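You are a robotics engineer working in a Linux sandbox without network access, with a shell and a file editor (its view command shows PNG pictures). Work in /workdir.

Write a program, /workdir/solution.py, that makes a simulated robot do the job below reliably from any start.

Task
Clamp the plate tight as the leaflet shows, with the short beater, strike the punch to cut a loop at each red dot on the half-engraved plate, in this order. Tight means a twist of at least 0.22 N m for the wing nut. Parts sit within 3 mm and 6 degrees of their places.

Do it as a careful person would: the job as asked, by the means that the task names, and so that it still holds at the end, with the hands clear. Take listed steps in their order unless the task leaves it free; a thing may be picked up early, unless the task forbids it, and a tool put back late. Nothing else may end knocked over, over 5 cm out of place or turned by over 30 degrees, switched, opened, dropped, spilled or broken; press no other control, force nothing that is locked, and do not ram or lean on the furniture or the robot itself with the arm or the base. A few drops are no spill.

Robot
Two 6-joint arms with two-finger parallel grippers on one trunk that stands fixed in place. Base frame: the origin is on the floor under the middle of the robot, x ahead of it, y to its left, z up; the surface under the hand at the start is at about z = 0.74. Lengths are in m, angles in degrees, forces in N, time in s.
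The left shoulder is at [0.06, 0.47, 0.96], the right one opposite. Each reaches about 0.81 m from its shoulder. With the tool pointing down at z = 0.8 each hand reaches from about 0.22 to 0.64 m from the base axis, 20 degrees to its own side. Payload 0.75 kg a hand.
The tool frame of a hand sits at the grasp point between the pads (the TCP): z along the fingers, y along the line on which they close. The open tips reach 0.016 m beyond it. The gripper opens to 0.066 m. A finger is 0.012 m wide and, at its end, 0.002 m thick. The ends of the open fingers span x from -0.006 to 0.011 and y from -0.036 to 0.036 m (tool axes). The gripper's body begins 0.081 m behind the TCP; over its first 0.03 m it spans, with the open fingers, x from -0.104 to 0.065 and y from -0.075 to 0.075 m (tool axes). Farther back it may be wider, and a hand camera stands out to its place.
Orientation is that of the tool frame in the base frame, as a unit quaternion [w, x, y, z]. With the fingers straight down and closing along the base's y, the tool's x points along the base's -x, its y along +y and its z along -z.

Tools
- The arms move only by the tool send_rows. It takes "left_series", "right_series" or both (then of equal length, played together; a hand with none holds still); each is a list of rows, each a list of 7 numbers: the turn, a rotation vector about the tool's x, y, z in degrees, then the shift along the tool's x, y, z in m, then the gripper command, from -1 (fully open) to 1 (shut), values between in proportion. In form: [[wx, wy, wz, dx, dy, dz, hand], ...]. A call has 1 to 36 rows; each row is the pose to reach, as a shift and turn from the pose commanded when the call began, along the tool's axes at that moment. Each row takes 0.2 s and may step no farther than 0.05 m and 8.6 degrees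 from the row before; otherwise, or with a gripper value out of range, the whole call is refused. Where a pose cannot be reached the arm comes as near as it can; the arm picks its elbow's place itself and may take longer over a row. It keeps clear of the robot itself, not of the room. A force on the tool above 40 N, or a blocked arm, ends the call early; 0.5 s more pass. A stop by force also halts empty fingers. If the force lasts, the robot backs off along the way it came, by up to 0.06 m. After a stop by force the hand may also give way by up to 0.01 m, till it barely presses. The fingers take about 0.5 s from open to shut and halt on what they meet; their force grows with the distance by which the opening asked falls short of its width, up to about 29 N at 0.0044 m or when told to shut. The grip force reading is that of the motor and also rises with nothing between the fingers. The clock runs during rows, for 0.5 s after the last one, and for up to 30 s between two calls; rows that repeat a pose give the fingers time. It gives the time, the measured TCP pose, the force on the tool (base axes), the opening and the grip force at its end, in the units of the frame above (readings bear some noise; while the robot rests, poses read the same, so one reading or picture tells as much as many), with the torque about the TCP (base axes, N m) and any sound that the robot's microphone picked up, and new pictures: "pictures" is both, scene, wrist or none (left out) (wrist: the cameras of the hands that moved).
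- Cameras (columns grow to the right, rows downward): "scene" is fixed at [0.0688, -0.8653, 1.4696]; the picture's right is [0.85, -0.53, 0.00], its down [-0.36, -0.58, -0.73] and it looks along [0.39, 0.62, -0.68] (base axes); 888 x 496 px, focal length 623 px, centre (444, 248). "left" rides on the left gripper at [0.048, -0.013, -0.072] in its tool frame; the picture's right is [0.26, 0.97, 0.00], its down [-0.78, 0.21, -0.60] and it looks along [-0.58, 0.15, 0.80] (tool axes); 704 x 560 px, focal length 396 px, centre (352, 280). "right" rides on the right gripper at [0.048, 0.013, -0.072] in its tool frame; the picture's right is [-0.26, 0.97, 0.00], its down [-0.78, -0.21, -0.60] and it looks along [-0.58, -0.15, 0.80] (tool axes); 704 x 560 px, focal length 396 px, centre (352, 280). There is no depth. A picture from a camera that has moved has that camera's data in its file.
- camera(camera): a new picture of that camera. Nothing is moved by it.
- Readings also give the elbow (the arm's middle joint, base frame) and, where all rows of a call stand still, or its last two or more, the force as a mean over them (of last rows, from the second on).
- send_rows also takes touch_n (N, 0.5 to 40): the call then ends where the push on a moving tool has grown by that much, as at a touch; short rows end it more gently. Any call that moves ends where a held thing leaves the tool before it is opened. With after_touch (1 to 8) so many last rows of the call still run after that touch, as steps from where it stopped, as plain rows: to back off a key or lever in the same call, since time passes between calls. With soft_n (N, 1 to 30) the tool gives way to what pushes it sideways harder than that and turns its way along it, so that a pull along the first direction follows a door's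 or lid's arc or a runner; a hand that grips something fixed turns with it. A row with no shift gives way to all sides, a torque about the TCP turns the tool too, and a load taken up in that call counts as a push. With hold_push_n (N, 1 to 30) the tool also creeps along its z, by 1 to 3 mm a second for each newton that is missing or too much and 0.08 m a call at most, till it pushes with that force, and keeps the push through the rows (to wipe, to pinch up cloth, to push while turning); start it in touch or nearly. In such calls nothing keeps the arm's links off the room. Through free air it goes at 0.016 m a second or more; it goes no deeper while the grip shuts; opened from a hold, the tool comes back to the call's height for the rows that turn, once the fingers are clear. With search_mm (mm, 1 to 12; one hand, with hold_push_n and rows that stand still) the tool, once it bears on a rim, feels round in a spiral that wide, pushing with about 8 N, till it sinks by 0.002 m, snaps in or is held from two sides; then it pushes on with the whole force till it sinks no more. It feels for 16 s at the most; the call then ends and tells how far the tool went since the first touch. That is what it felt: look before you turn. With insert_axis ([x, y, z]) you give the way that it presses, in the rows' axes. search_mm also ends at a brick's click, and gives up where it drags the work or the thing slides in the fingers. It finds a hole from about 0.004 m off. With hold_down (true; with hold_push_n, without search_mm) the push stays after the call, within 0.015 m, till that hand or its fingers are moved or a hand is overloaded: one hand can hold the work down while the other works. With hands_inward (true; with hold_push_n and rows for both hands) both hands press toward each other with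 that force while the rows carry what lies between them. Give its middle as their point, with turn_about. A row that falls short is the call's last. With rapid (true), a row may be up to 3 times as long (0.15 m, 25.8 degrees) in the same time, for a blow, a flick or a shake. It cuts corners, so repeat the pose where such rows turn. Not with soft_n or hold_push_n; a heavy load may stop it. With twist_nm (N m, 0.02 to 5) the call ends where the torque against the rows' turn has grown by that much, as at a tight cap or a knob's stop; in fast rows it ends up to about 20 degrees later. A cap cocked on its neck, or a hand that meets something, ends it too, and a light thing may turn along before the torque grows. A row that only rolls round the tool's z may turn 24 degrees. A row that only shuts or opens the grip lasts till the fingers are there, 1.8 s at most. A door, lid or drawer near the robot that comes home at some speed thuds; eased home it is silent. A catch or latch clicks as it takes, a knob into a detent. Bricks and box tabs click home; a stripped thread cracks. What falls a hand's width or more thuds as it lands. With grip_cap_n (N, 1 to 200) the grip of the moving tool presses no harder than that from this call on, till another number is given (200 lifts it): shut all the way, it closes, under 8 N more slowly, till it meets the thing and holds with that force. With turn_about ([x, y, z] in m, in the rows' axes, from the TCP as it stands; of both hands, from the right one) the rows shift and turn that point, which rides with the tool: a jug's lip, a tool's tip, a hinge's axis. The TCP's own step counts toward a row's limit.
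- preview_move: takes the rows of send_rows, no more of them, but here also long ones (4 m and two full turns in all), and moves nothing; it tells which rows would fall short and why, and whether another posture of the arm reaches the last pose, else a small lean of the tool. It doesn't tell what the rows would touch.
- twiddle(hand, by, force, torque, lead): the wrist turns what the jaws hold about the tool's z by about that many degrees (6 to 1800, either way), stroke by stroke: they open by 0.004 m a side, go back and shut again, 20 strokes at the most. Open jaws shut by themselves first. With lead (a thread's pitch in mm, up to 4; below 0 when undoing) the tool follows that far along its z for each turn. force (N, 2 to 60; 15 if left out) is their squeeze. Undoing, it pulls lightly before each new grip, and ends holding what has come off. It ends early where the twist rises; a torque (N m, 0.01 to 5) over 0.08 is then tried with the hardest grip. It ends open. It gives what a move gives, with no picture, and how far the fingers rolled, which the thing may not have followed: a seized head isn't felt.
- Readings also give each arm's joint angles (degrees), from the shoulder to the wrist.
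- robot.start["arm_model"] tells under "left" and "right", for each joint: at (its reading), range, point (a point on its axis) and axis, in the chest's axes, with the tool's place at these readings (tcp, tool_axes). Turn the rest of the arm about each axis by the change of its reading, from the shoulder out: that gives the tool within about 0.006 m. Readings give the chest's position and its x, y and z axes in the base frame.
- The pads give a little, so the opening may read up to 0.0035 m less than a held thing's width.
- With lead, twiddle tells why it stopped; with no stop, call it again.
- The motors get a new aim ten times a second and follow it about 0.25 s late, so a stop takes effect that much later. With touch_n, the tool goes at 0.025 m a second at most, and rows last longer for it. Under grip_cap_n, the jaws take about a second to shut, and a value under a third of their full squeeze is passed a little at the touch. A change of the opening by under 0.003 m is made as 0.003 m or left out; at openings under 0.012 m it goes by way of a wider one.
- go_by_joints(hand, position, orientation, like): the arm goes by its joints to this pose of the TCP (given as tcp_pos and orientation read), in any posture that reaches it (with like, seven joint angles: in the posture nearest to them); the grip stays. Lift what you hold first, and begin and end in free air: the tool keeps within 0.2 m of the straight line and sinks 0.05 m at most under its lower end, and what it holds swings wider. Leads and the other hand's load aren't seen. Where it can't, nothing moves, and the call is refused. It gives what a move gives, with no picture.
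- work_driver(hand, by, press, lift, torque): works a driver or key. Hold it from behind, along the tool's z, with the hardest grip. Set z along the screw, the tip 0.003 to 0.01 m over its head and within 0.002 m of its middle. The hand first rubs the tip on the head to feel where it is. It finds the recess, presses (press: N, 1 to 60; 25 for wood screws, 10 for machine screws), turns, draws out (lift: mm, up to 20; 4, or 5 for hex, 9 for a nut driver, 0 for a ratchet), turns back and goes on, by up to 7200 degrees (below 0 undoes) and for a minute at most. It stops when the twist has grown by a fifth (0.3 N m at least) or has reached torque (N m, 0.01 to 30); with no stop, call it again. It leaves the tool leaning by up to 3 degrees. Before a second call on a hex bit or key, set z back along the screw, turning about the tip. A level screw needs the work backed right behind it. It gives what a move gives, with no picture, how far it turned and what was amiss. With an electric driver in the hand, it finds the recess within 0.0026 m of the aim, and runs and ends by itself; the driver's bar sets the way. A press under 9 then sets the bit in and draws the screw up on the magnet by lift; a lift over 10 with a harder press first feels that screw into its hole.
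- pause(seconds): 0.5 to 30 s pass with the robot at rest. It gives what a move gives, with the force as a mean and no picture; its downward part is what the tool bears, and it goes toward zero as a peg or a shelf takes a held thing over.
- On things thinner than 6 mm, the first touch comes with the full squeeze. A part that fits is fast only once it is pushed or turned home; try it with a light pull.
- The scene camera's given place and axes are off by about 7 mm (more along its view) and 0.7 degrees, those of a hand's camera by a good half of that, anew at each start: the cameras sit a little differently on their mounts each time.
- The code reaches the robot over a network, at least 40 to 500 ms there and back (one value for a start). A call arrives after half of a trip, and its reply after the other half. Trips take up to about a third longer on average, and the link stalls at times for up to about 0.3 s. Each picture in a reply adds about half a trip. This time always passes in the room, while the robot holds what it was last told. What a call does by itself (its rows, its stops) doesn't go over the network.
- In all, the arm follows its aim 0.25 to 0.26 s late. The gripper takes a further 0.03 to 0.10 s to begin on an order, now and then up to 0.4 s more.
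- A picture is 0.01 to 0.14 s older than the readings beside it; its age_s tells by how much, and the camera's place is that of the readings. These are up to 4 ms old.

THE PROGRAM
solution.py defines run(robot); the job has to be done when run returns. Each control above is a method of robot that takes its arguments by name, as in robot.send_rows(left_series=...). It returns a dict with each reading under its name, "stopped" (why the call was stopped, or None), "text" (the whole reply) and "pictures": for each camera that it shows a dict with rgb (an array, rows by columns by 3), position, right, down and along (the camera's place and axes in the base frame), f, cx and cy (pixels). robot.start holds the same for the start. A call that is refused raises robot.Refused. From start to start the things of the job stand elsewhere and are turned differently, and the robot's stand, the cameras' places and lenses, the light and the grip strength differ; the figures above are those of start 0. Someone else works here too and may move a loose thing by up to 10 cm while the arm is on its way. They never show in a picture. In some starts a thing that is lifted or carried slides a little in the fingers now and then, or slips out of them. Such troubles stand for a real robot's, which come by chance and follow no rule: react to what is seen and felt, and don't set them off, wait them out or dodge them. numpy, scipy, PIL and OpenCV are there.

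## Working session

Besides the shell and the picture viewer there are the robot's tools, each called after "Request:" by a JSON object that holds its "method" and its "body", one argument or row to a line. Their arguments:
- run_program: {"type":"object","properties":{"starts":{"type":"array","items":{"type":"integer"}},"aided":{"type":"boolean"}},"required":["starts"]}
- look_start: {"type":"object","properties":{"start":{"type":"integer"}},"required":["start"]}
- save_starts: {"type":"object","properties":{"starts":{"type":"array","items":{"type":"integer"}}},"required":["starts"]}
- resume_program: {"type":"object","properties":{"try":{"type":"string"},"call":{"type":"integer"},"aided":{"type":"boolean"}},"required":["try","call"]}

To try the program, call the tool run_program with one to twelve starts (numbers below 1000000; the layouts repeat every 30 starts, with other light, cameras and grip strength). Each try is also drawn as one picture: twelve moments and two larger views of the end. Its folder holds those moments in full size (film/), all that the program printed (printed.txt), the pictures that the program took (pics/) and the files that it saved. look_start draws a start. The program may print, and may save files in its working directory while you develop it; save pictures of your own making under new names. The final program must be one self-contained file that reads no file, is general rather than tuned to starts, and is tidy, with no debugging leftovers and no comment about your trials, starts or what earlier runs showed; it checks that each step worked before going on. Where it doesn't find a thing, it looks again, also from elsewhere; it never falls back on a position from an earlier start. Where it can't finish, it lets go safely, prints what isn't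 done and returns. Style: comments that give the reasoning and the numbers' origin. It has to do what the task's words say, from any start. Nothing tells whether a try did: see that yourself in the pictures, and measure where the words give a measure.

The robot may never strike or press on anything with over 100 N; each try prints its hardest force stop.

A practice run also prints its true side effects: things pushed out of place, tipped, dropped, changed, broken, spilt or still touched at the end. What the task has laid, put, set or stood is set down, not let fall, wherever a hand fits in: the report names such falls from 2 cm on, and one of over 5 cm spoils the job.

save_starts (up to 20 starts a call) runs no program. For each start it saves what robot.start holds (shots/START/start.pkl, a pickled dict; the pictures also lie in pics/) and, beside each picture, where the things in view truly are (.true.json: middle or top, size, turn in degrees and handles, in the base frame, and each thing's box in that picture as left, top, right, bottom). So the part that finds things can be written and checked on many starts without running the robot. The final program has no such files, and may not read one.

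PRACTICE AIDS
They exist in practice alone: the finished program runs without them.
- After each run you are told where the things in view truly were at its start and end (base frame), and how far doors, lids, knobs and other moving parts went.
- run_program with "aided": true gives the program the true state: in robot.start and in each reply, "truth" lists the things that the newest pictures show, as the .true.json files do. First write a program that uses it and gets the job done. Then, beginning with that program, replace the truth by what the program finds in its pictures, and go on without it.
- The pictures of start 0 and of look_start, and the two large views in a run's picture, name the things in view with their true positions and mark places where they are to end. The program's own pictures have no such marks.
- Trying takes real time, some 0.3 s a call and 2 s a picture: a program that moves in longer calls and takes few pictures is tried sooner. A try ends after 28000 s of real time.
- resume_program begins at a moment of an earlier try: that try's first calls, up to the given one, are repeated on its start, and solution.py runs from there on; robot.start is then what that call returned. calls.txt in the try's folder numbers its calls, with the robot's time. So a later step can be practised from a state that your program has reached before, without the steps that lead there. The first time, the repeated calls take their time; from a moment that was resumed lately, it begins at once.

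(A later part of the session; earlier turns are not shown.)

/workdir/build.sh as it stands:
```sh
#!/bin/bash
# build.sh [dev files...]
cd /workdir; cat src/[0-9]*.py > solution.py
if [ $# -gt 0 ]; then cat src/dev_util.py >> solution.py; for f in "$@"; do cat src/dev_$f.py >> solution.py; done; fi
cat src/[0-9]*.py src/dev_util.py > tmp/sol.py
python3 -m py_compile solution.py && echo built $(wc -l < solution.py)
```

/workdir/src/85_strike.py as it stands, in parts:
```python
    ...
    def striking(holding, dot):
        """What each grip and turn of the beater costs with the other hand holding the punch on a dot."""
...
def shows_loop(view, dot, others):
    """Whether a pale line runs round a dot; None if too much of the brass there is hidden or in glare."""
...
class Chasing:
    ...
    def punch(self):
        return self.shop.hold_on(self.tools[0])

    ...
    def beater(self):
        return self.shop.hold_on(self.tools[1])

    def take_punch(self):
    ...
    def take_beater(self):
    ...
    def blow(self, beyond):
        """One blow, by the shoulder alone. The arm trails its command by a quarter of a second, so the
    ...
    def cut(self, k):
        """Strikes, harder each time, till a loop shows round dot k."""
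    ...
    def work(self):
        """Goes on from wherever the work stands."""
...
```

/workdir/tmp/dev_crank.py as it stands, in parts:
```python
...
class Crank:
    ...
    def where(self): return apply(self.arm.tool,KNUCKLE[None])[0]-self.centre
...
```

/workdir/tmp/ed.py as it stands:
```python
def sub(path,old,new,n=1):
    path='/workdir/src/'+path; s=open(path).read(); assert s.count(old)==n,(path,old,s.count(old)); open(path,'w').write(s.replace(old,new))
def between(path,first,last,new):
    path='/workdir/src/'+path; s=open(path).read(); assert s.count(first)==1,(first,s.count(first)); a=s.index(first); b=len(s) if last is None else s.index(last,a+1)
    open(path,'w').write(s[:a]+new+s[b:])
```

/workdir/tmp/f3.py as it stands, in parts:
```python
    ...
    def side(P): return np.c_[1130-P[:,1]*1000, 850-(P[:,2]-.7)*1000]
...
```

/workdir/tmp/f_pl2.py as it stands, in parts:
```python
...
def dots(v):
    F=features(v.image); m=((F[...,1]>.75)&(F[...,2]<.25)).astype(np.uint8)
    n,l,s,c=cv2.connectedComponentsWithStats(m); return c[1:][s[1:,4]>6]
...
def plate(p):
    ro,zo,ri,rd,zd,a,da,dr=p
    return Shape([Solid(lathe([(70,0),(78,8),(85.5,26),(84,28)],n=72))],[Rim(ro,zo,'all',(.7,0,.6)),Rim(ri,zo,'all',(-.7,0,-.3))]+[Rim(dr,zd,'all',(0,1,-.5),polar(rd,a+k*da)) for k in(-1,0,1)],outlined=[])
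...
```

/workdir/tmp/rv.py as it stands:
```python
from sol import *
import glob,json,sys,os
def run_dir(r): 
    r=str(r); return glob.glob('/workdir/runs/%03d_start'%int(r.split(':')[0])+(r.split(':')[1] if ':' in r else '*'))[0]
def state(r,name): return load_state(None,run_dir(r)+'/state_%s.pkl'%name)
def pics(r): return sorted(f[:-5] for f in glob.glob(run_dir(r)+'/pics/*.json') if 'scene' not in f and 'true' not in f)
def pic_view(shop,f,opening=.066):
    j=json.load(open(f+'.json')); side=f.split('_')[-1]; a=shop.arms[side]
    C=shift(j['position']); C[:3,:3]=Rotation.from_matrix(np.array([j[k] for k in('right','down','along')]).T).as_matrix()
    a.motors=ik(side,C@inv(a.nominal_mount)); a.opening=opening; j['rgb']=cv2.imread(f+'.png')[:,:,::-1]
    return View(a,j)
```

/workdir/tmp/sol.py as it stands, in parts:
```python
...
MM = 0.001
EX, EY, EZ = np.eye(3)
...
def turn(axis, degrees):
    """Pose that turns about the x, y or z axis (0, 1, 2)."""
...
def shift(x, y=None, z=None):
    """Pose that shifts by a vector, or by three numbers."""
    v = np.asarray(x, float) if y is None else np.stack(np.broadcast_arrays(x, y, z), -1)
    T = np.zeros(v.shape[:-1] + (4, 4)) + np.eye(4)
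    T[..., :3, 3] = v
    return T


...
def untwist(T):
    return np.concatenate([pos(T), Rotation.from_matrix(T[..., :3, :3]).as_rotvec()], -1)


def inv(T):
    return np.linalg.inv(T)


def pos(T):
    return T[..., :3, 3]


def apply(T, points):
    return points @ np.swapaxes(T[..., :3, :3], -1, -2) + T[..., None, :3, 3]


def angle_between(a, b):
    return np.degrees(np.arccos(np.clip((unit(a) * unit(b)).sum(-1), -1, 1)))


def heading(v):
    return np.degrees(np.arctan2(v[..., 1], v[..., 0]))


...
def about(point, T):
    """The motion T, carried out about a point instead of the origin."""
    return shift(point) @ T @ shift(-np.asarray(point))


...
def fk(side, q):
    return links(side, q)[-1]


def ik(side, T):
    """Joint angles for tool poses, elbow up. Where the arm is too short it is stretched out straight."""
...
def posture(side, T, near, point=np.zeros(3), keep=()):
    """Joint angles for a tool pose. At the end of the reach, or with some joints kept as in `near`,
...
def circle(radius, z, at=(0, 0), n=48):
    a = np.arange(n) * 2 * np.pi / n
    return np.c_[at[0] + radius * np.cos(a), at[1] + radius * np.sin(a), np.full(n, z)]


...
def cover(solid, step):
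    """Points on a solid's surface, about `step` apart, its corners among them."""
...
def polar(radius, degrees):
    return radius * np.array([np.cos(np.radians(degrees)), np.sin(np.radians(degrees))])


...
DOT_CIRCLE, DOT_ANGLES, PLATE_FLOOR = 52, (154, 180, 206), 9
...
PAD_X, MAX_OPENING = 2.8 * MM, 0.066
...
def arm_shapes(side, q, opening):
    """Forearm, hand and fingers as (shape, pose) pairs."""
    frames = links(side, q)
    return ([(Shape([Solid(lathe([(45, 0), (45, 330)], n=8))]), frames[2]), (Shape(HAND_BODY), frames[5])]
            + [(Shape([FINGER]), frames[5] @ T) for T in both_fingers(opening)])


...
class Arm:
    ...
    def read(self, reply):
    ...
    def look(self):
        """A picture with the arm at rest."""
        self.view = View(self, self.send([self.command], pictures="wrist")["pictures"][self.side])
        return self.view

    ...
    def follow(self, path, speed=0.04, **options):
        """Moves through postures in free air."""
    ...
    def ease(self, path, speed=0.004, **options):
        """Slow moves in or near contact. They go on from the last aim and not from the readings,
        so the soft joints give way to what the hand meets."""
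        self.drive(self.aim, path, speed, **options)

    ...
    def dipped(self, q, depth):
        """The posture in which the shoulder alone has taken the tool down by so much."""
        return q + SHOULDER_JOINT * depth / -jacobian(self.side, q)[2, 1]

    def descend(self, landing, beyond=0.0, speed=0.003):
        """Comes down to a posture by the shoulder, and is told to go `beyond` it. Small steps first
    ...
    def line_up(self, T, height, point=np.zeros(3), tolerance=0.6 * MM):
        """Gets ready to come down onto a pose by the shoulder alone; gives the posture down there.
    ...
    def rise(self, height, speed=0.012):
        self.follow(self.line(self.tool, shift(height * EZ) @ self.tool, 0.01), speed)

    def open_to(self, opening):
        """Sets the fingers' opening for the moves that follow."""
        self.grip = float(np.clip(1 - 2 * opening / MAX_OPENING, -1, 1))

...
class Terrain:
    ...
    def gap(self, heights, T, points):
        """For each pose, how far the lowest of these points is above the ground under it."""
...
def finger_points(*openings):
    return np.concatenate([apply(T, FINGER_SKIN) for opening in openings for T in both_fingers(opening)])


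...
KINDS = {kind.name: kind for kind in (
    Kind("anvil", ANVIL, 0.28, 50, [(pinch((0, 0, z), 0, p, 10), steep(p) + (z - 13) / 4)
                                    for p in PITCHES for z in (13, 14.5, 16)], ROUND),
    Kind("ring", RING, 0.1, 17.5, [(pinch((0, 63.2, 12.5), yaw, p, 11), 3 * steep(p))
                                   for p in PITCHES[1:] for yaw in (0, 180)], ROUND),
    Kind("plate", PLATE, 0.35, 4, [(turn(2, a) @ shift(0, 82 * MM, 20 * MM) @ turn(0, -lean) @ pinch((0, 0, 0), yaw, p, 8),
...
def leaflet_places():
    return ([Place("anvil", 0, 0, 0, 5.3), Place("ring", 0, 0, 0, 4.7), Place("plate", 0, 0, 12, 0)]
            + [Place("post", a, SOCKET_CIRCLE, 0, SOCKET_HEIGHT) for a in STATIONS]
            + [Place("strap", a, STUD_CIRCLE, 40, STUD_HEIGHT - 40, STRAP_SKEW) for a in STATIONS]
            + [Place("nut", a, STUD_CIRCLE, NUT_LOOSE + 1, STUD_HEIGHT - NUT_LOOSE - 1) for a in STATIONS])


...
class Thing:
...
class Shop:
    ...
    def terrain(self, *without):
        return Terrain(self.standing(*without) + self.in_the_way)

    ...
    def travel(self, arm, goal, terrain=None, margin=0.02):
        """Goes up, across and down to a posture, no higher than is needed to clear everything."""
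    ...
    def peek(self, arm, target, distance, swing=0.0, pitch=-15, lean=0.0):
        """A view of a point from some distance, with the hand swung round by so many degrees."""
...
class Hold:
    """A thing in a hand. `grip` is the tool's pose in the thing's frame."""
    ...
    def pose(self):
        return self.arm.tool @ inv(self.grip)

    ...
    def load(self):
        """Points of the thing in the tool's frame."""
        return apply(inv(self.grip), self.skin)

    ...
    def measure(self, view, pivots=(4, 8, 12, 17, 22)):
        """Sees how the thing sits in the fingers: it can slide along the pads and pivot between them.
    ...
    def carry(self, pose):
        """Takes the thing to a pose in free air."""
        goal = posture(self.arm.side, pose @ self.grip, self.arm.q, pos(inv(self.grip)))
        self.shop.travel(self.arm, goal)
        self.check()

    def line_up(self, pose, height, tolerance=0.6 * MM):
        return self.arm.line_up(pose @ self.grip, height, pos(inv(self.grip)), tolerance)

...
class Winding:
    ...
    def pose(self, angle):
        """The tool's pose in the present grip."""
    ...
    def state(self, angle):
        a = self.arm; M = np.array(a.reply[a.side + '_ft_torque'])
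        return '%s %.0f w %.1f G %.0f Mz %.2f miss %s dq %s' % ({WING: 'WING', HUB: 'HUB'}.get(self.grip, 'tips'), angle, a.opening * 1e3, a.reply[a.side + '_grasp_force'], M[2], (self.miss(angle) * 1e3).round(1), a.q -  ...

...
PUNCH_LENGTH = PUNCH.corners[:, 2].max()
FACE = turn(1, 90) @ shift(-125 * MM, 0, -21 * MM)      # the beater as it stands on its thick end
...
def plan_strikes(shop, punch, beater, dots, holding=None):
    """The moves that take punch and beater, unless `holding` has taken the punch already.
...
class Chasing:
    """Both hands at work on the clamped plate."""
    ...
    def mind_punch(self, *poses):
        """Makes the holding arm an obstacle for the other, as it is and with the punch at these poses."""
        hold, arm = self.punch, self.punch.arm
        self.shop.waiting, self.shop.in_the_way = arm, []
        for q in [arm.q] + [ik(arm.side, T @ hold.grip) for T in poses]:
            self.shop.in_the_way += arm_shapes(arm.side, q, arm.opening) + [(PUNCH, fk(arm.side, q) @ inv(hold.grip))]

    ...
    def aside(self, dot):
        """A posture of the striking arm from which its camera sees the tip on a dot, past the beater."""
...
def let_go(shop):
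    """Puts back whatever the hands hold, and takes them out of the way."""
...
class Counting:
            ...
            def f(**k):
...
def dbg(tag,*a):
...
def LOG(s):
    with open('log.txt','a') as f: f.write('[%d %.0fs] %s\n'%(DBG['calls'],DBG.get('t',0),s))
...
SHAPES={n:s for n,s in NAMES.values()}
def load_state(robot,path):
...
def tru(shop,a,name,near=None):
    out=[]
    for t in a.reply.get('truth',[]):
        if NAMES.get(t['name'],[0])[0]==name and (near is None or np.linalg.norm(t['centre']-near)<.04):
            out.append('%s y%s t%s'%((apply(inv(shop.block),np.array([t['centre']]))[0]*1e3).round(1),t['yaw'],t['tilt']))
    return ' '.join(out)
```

```bash
cd /workdir && ./build.sh >/dev/null; cd tmp && cat > strk.py <<'EOF'
from rv import *
import sol,time
from scipy.spatial import cKDTree
sol.LOG=lambda s:None
names=['fore','rail','cam','d405','wrist','f1','f2']
def parts(side,q,o): return [apply(T,cover(x,5*MM)) for S,T in arm_shapes(side,q,o) for x in S.solids]
LAY=pickle.load(open('layouts.pkl','rb'))
def clamp_shop(k):
    shop=state('71:136','tight'); L=LAY[k]; shop.calibration.block=L['block']
    keep=[(n,T) for n,T in [(p[0],p[-1]) for p in L['parts']] if n in('leaflet','beater','stand','punch')]
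    shop.things=[Thing(n,SHAPES[n],T) for n,T in keep]
    for p in leaflet_places():
        t=Thing(p.name,SHAPES[p.name],L['block']@p.pose@(shift(0,0,-.008) if p.name=='nut' else np.eye(4))); t.placed=True; shop.things.append(t)
    return shop
if __name__=='__main__':
  for k in range(int(sys.argv[1]),30,int(sys.argv[2])):
    shop=clamp_shop(k); c=Chasing(shop); t0=time.time()
    h,s=plan_strikes(shop,*c.tools,c.dots); c.holding,c.striking=h,s
    out='%2d %s c%.1f+%.1f pitch%3d bp%3d %s'%(k,h.side[0],h.cost,s.cost,angle_between((h.end@h.grip)[:3,2],-EZ),angle_between((s.end@FACE@s.grip)[:3,2],-EZ),'camdown' if (s.end@FACE@s.grip)[2,0]<0 else 'camup  ')
    L,R=shop.arms[h.side],shop.arms[s.side]
    L.hold=Hold(shop,L,c.tools[0],h.kind,h.grip); R.hold=Hold(shop,R,c.tools[1],s.kind,s.grip); R.load=.3; L.opening=.01; R.opening=.046
    for j,dot in enumerate(c.dots):
        q=ik(s.side,shift(dot+PUNCH_LENGTH*EZ)@s.end@FACE@s.grip)
        qh=ik(h.side,shift(dot)@h.end@h.grip); theirs=[cKDTree(p) for p in parts(h.side,qh,.01)]
        D=np.array([[t.query(m)[0].min() for t in theirs] for m in parts(s.side,q,.046)]); a,b=np.unravel_index(D.argmin(),D.shape)
        B=apply(fk(s.side,q)@inv(s.grip),R.hold.skin); bd=min(t.query(B)[0].min() for t in theirs)
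        out+=' | %2.0f %s-%s B%2.0f'%(D.min()*1e3,names[a],names[b],bd*1e3)
        L.motors=qh-L.offsets; c.mind_punch(); c.poor=[]
        for n in range(2 if j==1 else 1):
          try:
            p=c.aside(dot); eye=pos(fk(s.side,p)@R.mount); c.poor.append(eye-dot)
            out+=' z%2.0f a%4.0f d%3.0f'%(angle_between(eye-dot,EZ),heading(eye-dot),np.linalg.norm(eye-dot)*1e3)
          except Failed: out+=' NOVIEW'
    print(out,'%.0fs'%(time.time()-t0),flush=True)
EOF
python3 - <<'EOF'
import pickle
L=pickle.load(open('layouts.pkl','rb')); print(L[0].keys(), L[0]['parts'][:2] if isinstance(L[0]['parts'],list) else L[0]['parts'].keys())
EOF
export OMP_NUM_THREADS=1 OPENBLAS_NUM_THREADS=1; (python3 strk.py 0 2 > s0.txt 2>&1 & python3 strk.py 1 2 > s1.txt 2>&1; wait); sort -n s0.txt s1.txt
```

```text
dict_keys(['parts', 'block']) [['anvil', array([[-0.54463904, -0.83867057,  0.        ,  0.483     ],
       [ 0.83867057, -0.54463904,  0.        ,  0.41      ],
       [ 0.        ,  0.        ,  1.        ,  0.74      ],
       [ 0.        ,  0.        ,  0.        ,  1.        ]])], ['ring', array([[-0.20791169,  0.9781476 ,  0.        ,  0.564     ],
       [-0.9781476 , -0.20791169,  0.        ,  0.164     ],
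       [ 0.        ,  0.        ,  1.        ,  0.74      ],
       [ 0.        ,  0.        ,  0.        ,  1.        ]])]]
 0 l c1.2+0.0 pitch 74 bp 90 camdown | 36 f1-d405 B23 z48 a -68 d194 | 36 f1-d405 B23 z49 a -80 d193 z65 a -61 d259 | 36 f1-d405 B23 z43 a -53 d191 10s
 1 l c1.1+0.1 pitch 74 bp 89 camup   | 18 f2-d405 B22 z47 a-110 d232 | 18 f2-d405 B22 z51 a-120 d239 z48 a -80 d241 | 18 f2-d405 B22 z43 a -57 d222 12s
 2 l c1.2+0.0 pitch 74 bp 89 camup   | 24 f2-d405 B23 z46 a -53 d247 | 24 f2-d405 B23 z54 a-110 d242 z47 a -61 d228 | 24 f2-d405 B23 z43 a -57 d222 10s
 3 l c1.6+0.0 pitch 74 bp 89 camup   | 24 f2-d405 B23 z49 a-119 d223 | 24 f2-d405 B23 z49 a -97 d249 z51 a -59 d235 | 24 f2-d405 B23 z43 a-114 d229 10s
 4 l c1.4+0.0 pitch 74 bp 90 camdown | 31 f1-d405 B23 z48 a -76 d194 | 31 f1-d405 B23 z49 a -88 d193 z48 a -52 d215 | 31 f1-d405 B23 z56 a -52 d247 10s
 5 l c1.5+0.0 pitch 74 bp 89 camup   | 24 f2-d405 B23 z46 a -53 d247 | 24 f2-d405 B23 z54 a-110 d242 z47 a -61 d228 | 24 f2-d405 B23 z48 a -54 d251 10s
 6 l c1.2+0.1 pitch 74 bp 90 camdown | 31 f1-d405 B23 z48 a -83 d194 | 31 f1-d405 B23 z58 a -65 d241 z50 a-103 d219 | 31 f1-d405 B23 z43 a -68 d191 10s
 7 l c1.1+0.1 pitch 74 bp 90 camdown | 24 f1-d405 B23 z50 a -67 d250 | 24 f1-d405 B23 z47 a -86 d193 z58 a -60 d208 | 24 f1-d405 B23 z43 a -60 d191 11s
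 8 l c1.3+0.1 pitch 74 bp 90 camdown | 11 f1-d405 B23 z56 a-102 d249 | 11 f1-d405 B23 z53 a -96 d240 z50 a-103 d219 | 11 f1-d405 B23 z45 a-108 d244 11s
 9 l c1.1+0.1 pitch 74 bp 89 camup   | 18 f2-d405 B22 z47 a-110 d232 | 18 f2-d405 B22 z51 a-120 d239 z48 a -80 d241 | 18 f2-d405 B22 z43 a -57 d222 11s
10 l c1.1+0.0 pitch 74 bp 90 camdown | 24 f1-d405 B23 z50 a -67 d250 | 24 f1-d405 B23 z47 a -86 d193 z58 a -60 d208 | 24 f1-d405 B23 z43 a -60 d191 10s
11 l c1.2+0.0 pitch 74 bp 89 camup   | 24 f2-d405 B23 z46 a -53 d247 | 24 f2-d405 B23 z49 a -89 d249 z47 a-125 d257 | 24 f2-d405 B23 z43 a -57 d222 10s
12 l c1.5+0.1 pitch 74 bp 90 camdown | 31 f1-d405 B23 z48 a -76 d194 | 31 f1-d405 B23 z49 a -88 d193 z57 a -48 d250 | 31 f1-d405 B23 z56 a -52 d247 13s
13 l c1.1+0.8 pitch 74 bp 60 camup   | 16 f2-d405 B23 z43 a -95 d245 | 16 f2-d405 B23 z43 a-109 d256 z51 a -95 d259 | 16 f2-d405 B23 z34 a -79 d260 24s
14 l c1.2+0.0 pitch 74 bp 89 camup   | 24 f2-d405 B23 z47 a-110 d232 | 24 f2-d405 B23 z49 a -89 d249 z47 a-125 d257 | 24 f2-d405 B23 z43 a -57 d222 11s
15 l c1.1+0.1 pitch 74 bp 89 camup   | 11 f2-d405 B23 z48 a-104 d256 | 11 f2-d405 B23 z51 a -95 d242 z47 a-125 d257 | 11 f2-d405 B23 z43 a -57 d222 10s
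16 l c1.2+0.0 pitch 74 bp 89 camup   | 24 f2-d405 B23 z46 a -53 d247 | 24 f2-d405 B23 z49 a -89 d249 z47 a-125 d257 | 24 f2-d405 B23 z43 a -57 d222 11s
17 l c1.6+0.5 pitch 68 bp 90 camdown | 20 f1-d405 B16 z48 a -76 d194 | 20 f1-d405 B16 z49 a -88 d193 z56 a -54 d216 | 20 f1-d405 B16 z56 a -52 d247 9s
18 l c1.2+0.1 pitch 74 bp 89 camup   | 18 f2-d405 B22 z47 a-110 d232 | 18 f2-d405 B22 z51 a-120 d239 z48 a -80 d241 | 18 f2-d405 B22 z43 a -57 d222 10s
19 l c1.3+0.1 pitch 74 bp 89 camup   | 18 f2-d405 B22 z47 a-118 d232 | 18 f2-d405 B22 z49 a -97 d249 z51 a -59 d235 | 18 f2-d405 B22 z43 a-114 d229 9s
20 l c1.5+0.5 pitch 68 bp 89 camup   | 15 f2-d405 B17 z46 a -53 d247 | 15 f2-d405 B17 z47 a-116 d222 z48 a -80 d241 | 15 f2-d405 B17 z42 a-112 d218 9s
21 l c1.2+0.0 pitch 74 bp 90 camdown | 24 f1-d405 B23 z50 a -75 d250 | 24 f1-d405 B23 z53 a -96 d240 z53 a -62 d249 | 24 f1-d405 B23 z43 a -68 d191 9s
22 l c1.1+0.1 pitch 74 bp 90 camdown | 11 f1-d405 B23 z67 a -68 d248 | 11 f1-d405 B23 z58 a -65 d241 z50 a-103 d219 | 11 f1-d405 B23 z33 a -79 d240 9s
23 l c1.1+0.3 pitch 74 bp 99 camdown |  8 f1-d405 B23 z57 a -80 d250 |  8 f1-d405 B23 z51 a -95 d256 z51 a -91 d189 |  8 f1-d405 B23 z39 a-100 d217 8s
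24 l c1.1+0.0 pitch 74 bp 90 camdown | 11 f1-d405 B23 z56 a-102 d249 | 11 f1-d405 B23 z53 a -96 d240 z50 a-103 d219 | 11 f1-d405 B23 z45 a-108 d244 9s
25 l c1.1+0.0 pitch 74 bp 89 camup   | 18 f2-d405 B22 z47 a-110 d232 | 18 f2-d405 B22 z51 a-120 d239 z48 a -80 d241 | 18 f2-d405 B22 z43 a -57 d222 8s
26 l c1.1+0.1 pitch 74 bp 80 camup   | 16 f2-d405 B23 z53 a-118 d240 | 16 f2-d405 B23 z47 a -91 d259 z48 a-109 d231 | 16 f2-d405 B23 z38 a-104 d257 8s
27 l c1.1+0.1 pitch 74 bp 89 camup   | 11 f2-d405 B23 z46 a -53 d247 | 11 f2-d405 B23 z54 a -64 d239 z47 a-125 d257 | 11 f2-d405 B23 z43 a -57 d222 9s
28 l c1.2+0.0 pitch 74 bp 90 camdown | 24 f1-d405 B23 z50 a -67 d250 | 24 f1-d405 B23 z47 a -86 d193 z58 a -60 d208 | 24 f1-d405 B23 z43 a -60 d191 9s
29 l c1.4+0.6 pitch 74 bp109 camdown | 19 f1-d405 B23 z67 a -72 d242 | 19 f1-d405 B23 z50 a -65 d241 z53 a -96 d201 | 19 f1-d405 B23 z47 a -57 d222 8s
```

```bash
cd /workdir/tmp && python3 - <<'EOF'
from ed import *
F='85_strike.py'
between(F,'        # The beater itself has to pass that hand too','        return costs\n\n    kind = KINDS["punch"]','''        # Beater and fingers have to pass that hand, the more widely the better, and a blow overshoots.
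        for aside, cost in ((0, np.inf), (5, 0.8), (10, 0.4)):
            swayed = shift(circle(aside * MM, -aside * MM, n=6))[:, None, None] @ heads
            for T, points in ((swayed, skin), (swayed @ kind.grips[:, None], finger_points(kind.width)[::4])):
                gaps = terrain.gap(terrain.wide, T.reshape(-1, 4, 4), points).reshape(T.shape[:3])
                costs += np.where(gaps.min(0) < 2 * MM, cost if points is skin else min(cost, 1), 0)
''')
EOF
cd .. && ./build.sh >/dev/null; cd tmp; export OMP_NUM_THREADS=1 OPENBLAS_NUM_THREADS=1; (python3 strk.py 0 2 > s0.txt 2>&1 & python3 strk.py 1 2 > s1.txt 2>&1; wait); sort -n s0.txt s1.txt
```

```text
 0 l c1.2+0.0 pitch 74 bp 90 camdown | 36 f1-d405 B23 z48 a -68 d194 | 36 f1-d405 B23 z49 a -80 d193 z65 a -61 d259 | 36 f1-d405 B23 z43 a -53 d191 10s
 1 l c1.1+0.1 pitch 74 bp 89 camup   | 18 f2-d405 B22 z47 a-110 d232 | 18 f2-d405 B22 z51 a-120 d239 z48 a -80 d241 | 18 f2-d405 B22 z43 a -57 d222 10s
 2 l c1.2+0.0 pitch 74 bp 89 camup   | 24 f2-d405 B23 z46 a -53 d247 | 24 f2-d405 B23 z54 a-110 d242 z47 a -61 d228 | 24 f2-d405 B23 z43 a -57 d222 10s
 3 l c1.6+0.0 pitch 74 bp 89 camup   | 24 f2-d405 B23 z49 a-119 d223 | 24 f2-d405 B23 z49 a -97 d249 z51 a -59 d235 | 24 f2-d405 B23 z43 a-114 d229 11s
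 4 l c1.4+0.0 pitch 74 bp 90 camdown | 31 f1-d405 B23 z48 a -76 d194 | 31 f1-d405 B23 z49 a -88 d193 z48 a -52 d215 | 31 f1-d405 B23 z56 a -52 d247 10s
 5 l c1.5+0.0 pitch 74 bp 89 camup   | 24 f2-d405 B23 z46 a -53 d247 | 24 f2-d405 B23 z54 a-110 d242 z47 a -61 d228 | 24 f2-d405 B23 z48 a -54 d251 12s
 6 l c1.2+0.1 pitch 74 bp 90 camdown | 31 f1-d405 B23 z48 a -83 d194 | 31 f1-d405 B23 z58 a -65 d241 z50 a-103 d219 | 31 f1-d405 B23 z43 a -68 d191 11s
 7 l c1.1+0.1 pitch 74 bp 90 camdown | 24 f1-d405 B23 z50 a -67 d250 | 24 f1-d405 B23 z47 a -86 d193 z58 a -60 d208 | 24 f1-d405 B23 z43 a -60 d191 10s
 8 l c1.3+0.2 pitch 74 bp 90 camdown | 18 f1-d405 B22 z56 a -95 d249 | 18 f1-d405 B22 z49 a -95 d233 z55 a -77 d238 | 18 f1-d405 B22 z48 a -67 d255 11s
 9 l c1.1+0.1 pitch 74 bp 89 camup   | 18 f2-d405 B22 z47 a-110 d232 | 18 f2-d405 B22 z51 a-120 d239 z48 a -80 d241 | 18 f2-d405 B22 z43 a -57 d222 9s
10 l c1.1+0.0 pitch 74 bp 90 camdown | 24 f1-d405 B23 z50 a -67 d250 | 24 f1-d405 B23 z47 a -86 d193 z58 a -60 d208 | 24 f1-d405 B23 z43 a -60 d191 10s
11 l c1.2+0.0 pitch 74 bp 89 camup   | 24 f2-d405 B23 z46 a -53 d247 | 24 f2-d405 B23 z49 a -89 d249 z47 a-125 d257 | 24 f2-d405 B23 z43 a -57 d222 10s
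12 l c1.5+0.1 pitch 74 bp 90 camdown | 31 f1-d405 B23 z48 a -76 d194 | 31 f1-d405 B23 z49 a -88 d193 z57 a -48 d250 | 31 f1-d405 B23 z56 a -52 d247 12s
13 l c1.1+0.8 pitch 74 bp 60 camup   | 22 f2-d405 B24 z43 a -95 d245 | 22 f2-d405 B24 z41 a -98 d227 z44 a-124 d250 | 22 f2-d405 B24 z34 a -79 d260 29s
14 l c1.2+0.0 pitch 74 bp 89 camup   | 24 f2-d405 B23 z47 a-110 d232 | 24 f2-d405 B23 z49 a -89 d249 z47 a-125 d257 | 24 f2-d405 B23 z43 a -57 d222 10s
15 l c1.1+0.3 pitch 74 bp 89 camup   | 18 f2-d405 B22 z48 a -96 d256 | 18 f2-d405 B22 z51 a-113 d239 z48 a -73 d241 | 18 f2-d405 B22 z48 a -57 d252 10s
16 l c1.2+0.0 pitch 74 bp 89 camup   | 24 f2-d405 B23 z46 a -53 d247 | 24 f2-d405 B23 z49 a -89 d249 z47 a-125 d257 | 24 f2-d405 B23 z43 a -57 d222 11s
17 l c1.6+0.5 pitch 68 bp 90 camdown | 20 f1-d405 B16 z48 a -76 d194 | 20 f1-d405 B16 z49 a -88 d193 z56 a -54 d216 | 20 f1-d405 B16 z56 a -52 d247 10s
18 l c1.2+0.1 pitch 74 bp 89 camup   | 18 f2-d405 B22 z47 a-110 d232 | 18 f2-d405 B22 z51 a-120 d239 z48 a -80 d241 | 18 f2-d405 B22 z43 a -57 d222 11s
19 l c1.3+0.1 pitch 74 bp 89 camup   | 18 f2-d405 B22 z47 a-118 d232 | 18 f2-d405 B22 z49 a -97 d249 z51 a -59 d235 | 18 f2-d405 B22 z43 a-114 d229 9s
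20 l c1.5+0.5 pitch 68 bp 89 camup   | 20 f2-d405 B16 z46 a -46 d247 | 20 f2-d405 B16 z47 a-109 d222 z47 a -53 d228 | 20 f2-d405 B16 z42 a-120 d247 10s
21 l c1.2+0.0 pitch 74 bp 90 camdown | 24 f1-d405 B23 z50 a -75 d250 | 24 f1-d405 B23 z53 a -96 d240 z53 a -62 d249 | 24 f1-d405 B23 z43 a -68 d191 10s
22 l c1.1+0.1 pitch 74 bp 90 camdown | 18 f1-d405 B22 z56 a -95 d249 | 18 f1-d405 B22 z47 a -86 d193 z57 a -70 d236 | 18 f1-d405 B22 z41 a -78 d199 10s
23 l c1.1+0.6 pitch 74 bp 99 camdown | 21 f1-d405 B23 z55 a -93 d222 | 21 f1-d405 B23 z57 a -99 d233 z45 a -85 d243 | 21 f1-d405 B23 z36 a-108 d228 19s
24 l c1.1+0.2 pitch 74 bp 90 camdown | 18 f1-d405 B22 z56 a -95 d249 | 18 f1-d405 B22 z49 a -95 d233 z50 a -95 d219 | 18 f1-d405 B22 z48 a -67 d255 9s
25 l c1.1+0.0 pitch 74 bp 89 camup   | 18 f2-d405 B22 z47 a-110 d232 | 18 f2-d405 B22 z51 a-120 d239 z48 a -80 d241 | 18 f2-d405 B22 z43 a -57 d222 10s
26 l c1.1+0.5 pitch 74 bp 89 camup   | 18 f2-d405 B22 z48 a -96 d256 | 18 f2-d405 B22 z51 a-113 d239 z48 a -73 d241 | 18 f2-d405 B22 z48 a -57 d252 11s
27 l c1.1+0.1 pitch 74 bp 89 camup   | 18 f2-d405 B22 z48 a -96 d256 | 18 f2-d405 B22 z51 a-113 d239 z48 a -73 d241 | 18 f2-d405 B22 z48 a -57 d252 9s
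28 l c1.2+0.0 pitch 74 bp 90 camdown | 24 f1-d405 B23 z50 a -67 d250 | 24 f1-d405 B23 z47 a -86 d193 z58 a -60 d208 | 24 f1-d405 B23 z43 a -60 d191 11s
29 l c1.4+0.6 pitch 74 bp109 camdown | 19 f1-d405 B23 z67 a -72 d242 | 19 f1-d405 B23 z50 a -65 d241 z53 a -96 d201 | 19 f1-d405 B23 z47 a -57 d222 9s
```

```bash
cd /workdir && cp src/dev_p.py tmp/dev_p_141.py && cat > src/dev_p.py <<'EOF'

import traceback,os
TRIALS=[[-.08,.05,-.015],[-.07,.06,-.015],[-.06,.07,-.015],[-.08,.05,.02,-.015],[-.09,.04,.04,-.015],[-.07,.06,.02,-.015],[-.08,.05,.05,-.015],[-.08,.05,-.015]]
def run(robot):
    global blow_depths
    try:
        robot=Counting(robot)
        shop=load_state(robot,'/workdir/runs/071_start136/state_tight.pkl')
        for a in shop.arms.values(): a.read(robot.start)
        c=Chasing(shop)
        c.take_punch(); c.punch.carry(shift(c.dots[0] + 0.03 * EZ) @ c.holding.end); c.mind_punch(); c.take_beater()
        while c.uncut: c.cut(c.uncut[0])
        spots=apply(c.plate.pose,np.array([[*polar(r,a),PLATE_FLOOR] for r,As in ((32,(135,165,195,225)),(56,(128,232)),(12,(130,230))) for a in As])*MM)
        for spot,depths in zip(spots,TRIALS):
            hold,arm=c.punch,c.punch.arm
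            goal=shift(spot+c.bias)@c.holding.end
            c.mind_punch(goal); shop.travel(c.beater.arm,c.aside(spot))
            arm.descend(hold.line_up(goal, 10 * MM,1.5*MM), 3 * MM); arm.ease([arm.dipped(arm.aim, 3 * MM)], 0.003)
            c.mind_punch()
            blow_depths=lambda b:depths
            c.blow(0); c.punch.arm.rise(0.015, 0.006); c.mind_punch()
            shop.travel(c.beater.arm,c.aside(spot)); v=c.beater.arm.look(); f=c.beater.measure(v)
            dbg('trial',depths,v,f.match,shows_loop(v,spot,[]),untwist(c.striking.grip @ inv(c.beater.grip)) * ([1e3] * 3 + [57.3] * 3))
        # force a swing
        hold=c.beater; arm=hold.arm; home=c.home
        end=np.array([.125,0,0]); R=home@about(end,turn(1,40))@hold.grip
        arc=[shift(pos(home@about(end,turn(1,a))@hold.grip)-pos(R))@R for a in (48,40,30,20,10,3)]
        hold.carry(arc[0]@inv(hold.grip)); arm.follow([posture(arm.side,T,arm.q) for T in arc],.01); arm.rise(.16)
        dbg('swung',arm.look(),tru(shop,arm,'beater'))
        c.work(); let_go(shop)
        L=shop.arms['left']; L.open_to(MAX_OPENING); dbg('end',*shop.peek(L,c.dots[1],.2))
    except Exception: LOG(traceback.format_exc()); raise
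EOF
./build.sh p
```

```text
built 3182
```

Request:
{"method": "resume_program", "body": {
  "try": "071_start136",
  "call": 1361,
  "aided": true
}}

```text
start 136: the program ran to its end; ended at 3066 s after 222 calls; force stops 0; side effects: none; picture: runs/080_start136/film.png
truly, at the start (base frame, m): round anvil middle [0.371, 0.39, 0.749], turned 174.0 degrees; leather ring middle [0.623, 0.205, 0.749], turned -98.0 degrees; half-engraved plate middle [0.411, 0.251, 0.754], turned -94.0 degrees; heel post middle [0.403, -0.368, 0.76], turned -153.0 degrees; clamp strap middle [0.328, -0.203, 0.746], turned 63.0 degrees; heel post middle [0.544, -0.303, 0.76], turned -145.0 degrees; clamp strap middle [0.68, -0.453, 0.746], turned 30.0 degrees; heel post middle [0.491, -0.26, 0.76], turned 122.0 degrees; clamp strap middle [0.558, -0.244, 0.746], turned 16.0 degrees; wing nut middle [0.409, -0.273, 0.747], turned -95.0 degrees; wing nut middle [0.345, -0.314, 0.747], turned 66.0 degrees; wing nut middle [0.649, -0.228, 0.747], turned -144.0 degrees; short beater middle [0.456, -0.495, 0.762], turned -38.0 degrees
truly, at the end (base frame, m): half-engraved plate middle [0.505, -0.061, 0.796], turned -91.0 degrees; heel post middle [0.438, 0.057, 0.79], turned -78.0 degrees; clamp strap middle [0.452, 0.034, 0.816], turned -59.0 degrees; heel post middle [0.641, -0.06, 0.79], turned 150.0 degrees; clamp strap middle [0.451, -0.153, 0.816], turned 60.0 degrees; heel post middle [0.437, -0.177, 0.79], turned 23.0 degrees; clamp strap middle [0.612, -0.06, 0.816], turned 3.0 degrees; wing nut middle [0.451, 0.034, 0.835], turned 18.0 degrees; wing nut middle [0.613, -0.06, 0.835], turned 117.0 degrees; wing nut middle [0.451, -0.154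, 0.835], turned 99.0 degrees; short beater middle [0.448, -0.492, 0.762], turned -37.0 degrees; leaflet middle [0.827, -0.011, 0.873], turned -88.0 degrees; teal punch middle [0.624, 0.347, 0.805], turned -137.0 degrees; punch stand middle [0.618, 0.351, 0.761], turned -115.0 degrees
```

```bash
cd /workdir; grep -v -E "line_up|descend|lower|anchor" runs/080_start136/log.txt | cut -c1-190
```

```text
[1364 2573s] stand stand m0.97/115 [-0.43 -0.49  0.82] #138
[1366 2582s] take punch m0.86/204 [ 1.1 -2.2 -0.8] #139
[1371 2592s] at [-0.19 -0.46  0.09] [1.73 0.13 1.2 ] 10.338247
[1372 2593s] width 0.0091
[1373 2595s] lifted punch 8.661 8.124 [ 2.93 -0.25] [ 8.9  1.7 -8. ]
[1377 2616s] take beater m0.91/131 [-1.9  0.7 -0.7] #140
[1382 2624s] at [-0.11 -0.43  0.42] [ 0.76 -0.35 -0.65] 5.536735
[1383 2626s] width 0.0465
[1384 2628s] lifted beater 8.152 6.947 [3.18 0.61] [  0.7   0.2 -11.4]
[1384 2628s] aside 1.216 [19.78 37.18 85.15 69.91 45.23 77.54] 1.528
[1386 2636s] punch m0.89/112 [-3.02  0.97 -1.67  0.87  0.64  0.18] #141
[1394 2647s] ridge 1 1.0199697
[1394 2647s] watch m0.85/88 m0.49/99 0.546 False [ 0.14 -4.88 -1.09] [-2.1   0.36  0.83 -0.36  0.37 -0.09] #142
[1394 2647s] tip m0.59/49 0 [1.23 2.69 0.01] 1.035 #143
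[1394 2647s] miss True [-1.39  4.32  0.  ] [ 1.86  0.31 -2.61] [-3.   4.8  4.5] [ 3.25 -4.01 -2.61] [-44.3  28.   80.9] y-96.0 t3
[1402 2657s] ridge 1 1.0270507
[1402 2657s] watch m0.88/88 m0.45/97 0.5047 False [ 0.05 -4.9  -1.09] [-1.96  0.4   0.9  -0.3   0.46 -0.09] #144
[1402 2657s] tip m0.52/46 0 [ 2.22 -1.22 -0.  ] 1.122 #145
[1402 2657s] miss True [ 0.83 -0.23 -0.  ] [ 0.94 -0.56 -0.06] [-3.7  7.4  5.2] [ 3.35 -4.34 -2.67] [-41.3  23.   80.9] y-95.0 t2
[1407 2670s] ridge 1 3.4529634
[1407 2670s] watch m0.87/83 m0.51/85 0.4765 True [-0.23 -5.09 -1.41] [-3.26  0.39 -0.11 -0.39 -2.78 -0.02] #146
[1407 2670s] blow 0 0.05 True [-41.3  23.   80.9] y-95.0 t3 [ 1.9  1.3 25.9] y-91.0 t0
[1408 2672s] aside 0.8481 [15.65 32.81 99.78 78.19 41.27 65.2 ] 2.439
[1410 2677s] punch m0.89/112 [-3.49  1.19 -1.67  1.07  0.95  0.16] #147
[1418 2688s] ridge 1 1.0221487
[1418 2688s] watch m0.81/84 m0.62/90 0.5467 False [-0.65 -3.92 -1.92] [-3.4   0.11 -0.86 -0.36 -3.38  0.05] #148
[1418 2688s] tip m0.75/40 0 [ 1.26 -0.58 -0.  ] 1.261 #149
[1418 2688s] miss True [ 0.77 -0.37 -0.  ] [ 1.17 -0.1   0.48] [-1.5  4.5  5.3] [ 3.75 -4.07 -2.19] [-46.1  -0.   80.9] y-96.0 t4
[1423 2701s] ridge 1 3.2236753
[1423 2701s] watch m0.79/84 m0.55/112 0.5241 True [-0.51 -4.43 -2.03] [-2.33  0.33 -0.64 -0.31 -4.42 -0.09] #150
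[1423 2701s] blow 1 0.05 True [-45.1  -1.   80.9] y-96.0 t4 [ 1.9  1.3 25.9] y-91.0 t0
[1424 2703s] aside 0.8249 [13.9  39.52 83.38 61.27 53.39 75.15] 1.58
[1426 2708s] punch m0.87/112 [-3.98  1.25 -1.67  1.12  1.24  0.16] #151
[1433 2717s] ridge 1 1.0304685
[1433 2717s] watch m0.79/85 m0.71/112 0.5628 False [-0.64 -4.14 -2.4 ] [-1.75  0.33 -0.36 -0.31 -4.59 -0.14] #152
[1433 2717s] tip m0.67/45 0 [ 0.38 -0.58  0.  ] 0.6678 #153
[1433 2717s] miss True [ 0.02 -1.15  0.  ] [ 0.11 -0.94  0.14] [-1.2  4.5  4.9] [ 3.83 -3.87 -2.05] [-40.9 -24.   80.9] y-96.0 t4
[1440 2726s] ridge 1 1.031136
[1440 2726s] watch m0.81/85 m0.74/107 0.5682 False [-0.85 -4.36 -2.48] [-1.72  0.34 -0.37 -0.3  -4.66 -0.15] #154
[1440 2726s] tip m0.64/45 0 [0.92 0.27 0.  ] 0.4819 #155
[1440 2726s] miss True [ 0.28 -0.01  0.  ] [ 0.59  0.18 -0.02] [-1.6  6.1  8. ] [ 4.14 -3.68 -2.07] [-41.9 -22.   80.9] y-96.0 t3
[1445 2740s] ridge 1 3.369402
[1445 2740s] watch m0.87/82 m0.70/105 0.571 True [-0.63 -4.19 -2.37] [-2.88  0.13 -1.22 -0.33 -6.83  0.23] #156
[1445 2740s] blow 2 0.05 True [-40.9 -22.   80.9] y-96.0 t4 [ 1.9  1.3 25.9] y-91.0 t0
[1446 2742s] aside 0.8004 [18.62 32.77 90.55 61.4  39.39 86.93] 1.952
[1459 2766s] aside 1.361 [ 21.29  24.4  124.24 103.26  60.62  32.25] 4.344
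[1461 2772s] ridge 1 1.018632
[1461 2772s] trial [-0.08, 0.05, -0.015] 0.8571 False [-5.82  1.01 -0.56 -0.29 -6.23 -0.33] #157
[1461 2772s] aside 0.8938 [ 23.23  24.53 112.02 108.28  25.24  52.3 ] 3.161
[1470 2792s] aside 1.388 [ 21.27  23.28 117.38 121.78  27.43  39.55] 3.508
[1472 2799s] ridge 1 1.7181089
[1472 2799s] trial [-0.07, 0.06, -0.015] 0.8125 True [-3.66 -0.07 -2.34 -0.31 -8.77  0.35] #158
[1472 2799s] aside 1.004 [19.34 32.34 99.34 75.41 31.85 75.19] 2.323
[1481 2818s] aside 1.435 [ 10.82  37.06 102.21  71.33  83.09  40.37] 3.258
[1483 2825s] ridge 1 1.1017529
[1483 2825s] trial [-0.06, 0.07, -0.015] 0.7895 False [-7.59  1.12 -1.06 -0.29 -7.67 -0.23] #159
[1483 2825s] aside 0.9592 [ 21.48  27.98 103.3   66.19  25.37  89.28] 2.704
[1494 2850s] aside 1.4 [ 9.34 54.01 65.76 60.65 99.5  53.5 ] 1.321
[1496 2856s] ridge 1 1.0683606
[1496 2856s] trial [-0.08, 0.05, 0.02, -0.015] 0.7397 False [-7.93  0.95 -1.72 -0.32 -8.72  0.07] #160
[1496 2856s] aside 0.1617 [ 25.77  36.32  76.84  38.32  43.21 114.22] 1.26
[1506 2880s] aside 1.361 [ 28.83  20.47 126.06 104.85  54.35  35.04] 4.534
[1508 2886s] ridge 0.9583 1.010443
[1508 2886s] trial [-0.09, 0.04, 0.04, -0.015] 0.8571 False [ -5.57  -0.08  -3.19  -0.55 -10.98   0.85] #161
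[1508 2886s] aside 0.2291 [ 21.88  38.05  76.32  36.05  49.95 106.43] 1.316
[1519 2915s] aside 0.6662 [15.83 41.4  84.46 60.95 50.11 74.46] 1.552
[1521 2922s] ridge 1 1.0216606
[1521 2922s] trial [-0.07, 0.06, 0.02, -0.015] 0.7945 False [ -6.98   0.86  -2.28  -0.36 -10.56   0.37] #162
[1521 2922s] aside 0.8843 [ 25.54  30.01  99.15  59.67  22.13 100.56] 2.346
[1532 2947s] aside 1.363 [ 26.32  21.62 120.05 152.34  22.27  19.66] 3.64
[1534 2953s] ridge 1 1.0288799
[1534 2953s] trial [-0.08, 0.05, 0.05, -0.015] 0.7467 False [ -7.24   0.33  -3.67  -0.41 -11.76   0.51] #163
[1534 2953s] aside 1.053 [ 23.22  30.84 100.81  65.04  24.48  90.98] 2.443
[1543 2975s] aside 1.498 [ 10.6   33.03 106.47  76.81  75.48  42.13] 3.432
[1545 2981s] ridge 1 0.98509836
[1545 2981s] trial [-0.08, 0.05, -0.015] 0.7857 False [ -8.29   0.81  -3.05  -0.43 -11.43   0.46] #164
[1549 2994s] swung [ -54.1 -428.1  141.9] y-39.0 t11 #165
[1554 3007s] held beater m0.88/76 #166
[1559 3014s] down 2.214
[1565 3030s] stand stand m0.76/103 [-0.2  -0.43  0.01] #167
[1567 3034s] punch over stand punch m0.86/101 #168
[1574 3045s] in stand [ 5.26 -0.43  3.37] [-8.7 -0.8  3.2]
[1580 3053s] punch back punch m0.72/138 #169
[1583 3066s] end #170
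```

```bash
cd /workdir && python3 - <<'EOF'
import cv2,numpy as np,glob,os
f=sorted(glob.glob('runs/080_start136/pics/*_left.png'),key=lambda f:int(os.path.basename(f).split('_')[0]))[-1]
a=cv2.imread(f); a=cv2.resize(a[60:460,150:560],None,fx=2,fy=2,interpolation=cv2.INTER_CUBIC)
b=cv2.resize(cv2.imread('runs/080_start136/d163.jpg'),(1006,800))
cv2.imwrite('tmp/a.png',np.hstack([a,b]))
EOF
```

```text
(no output)
```

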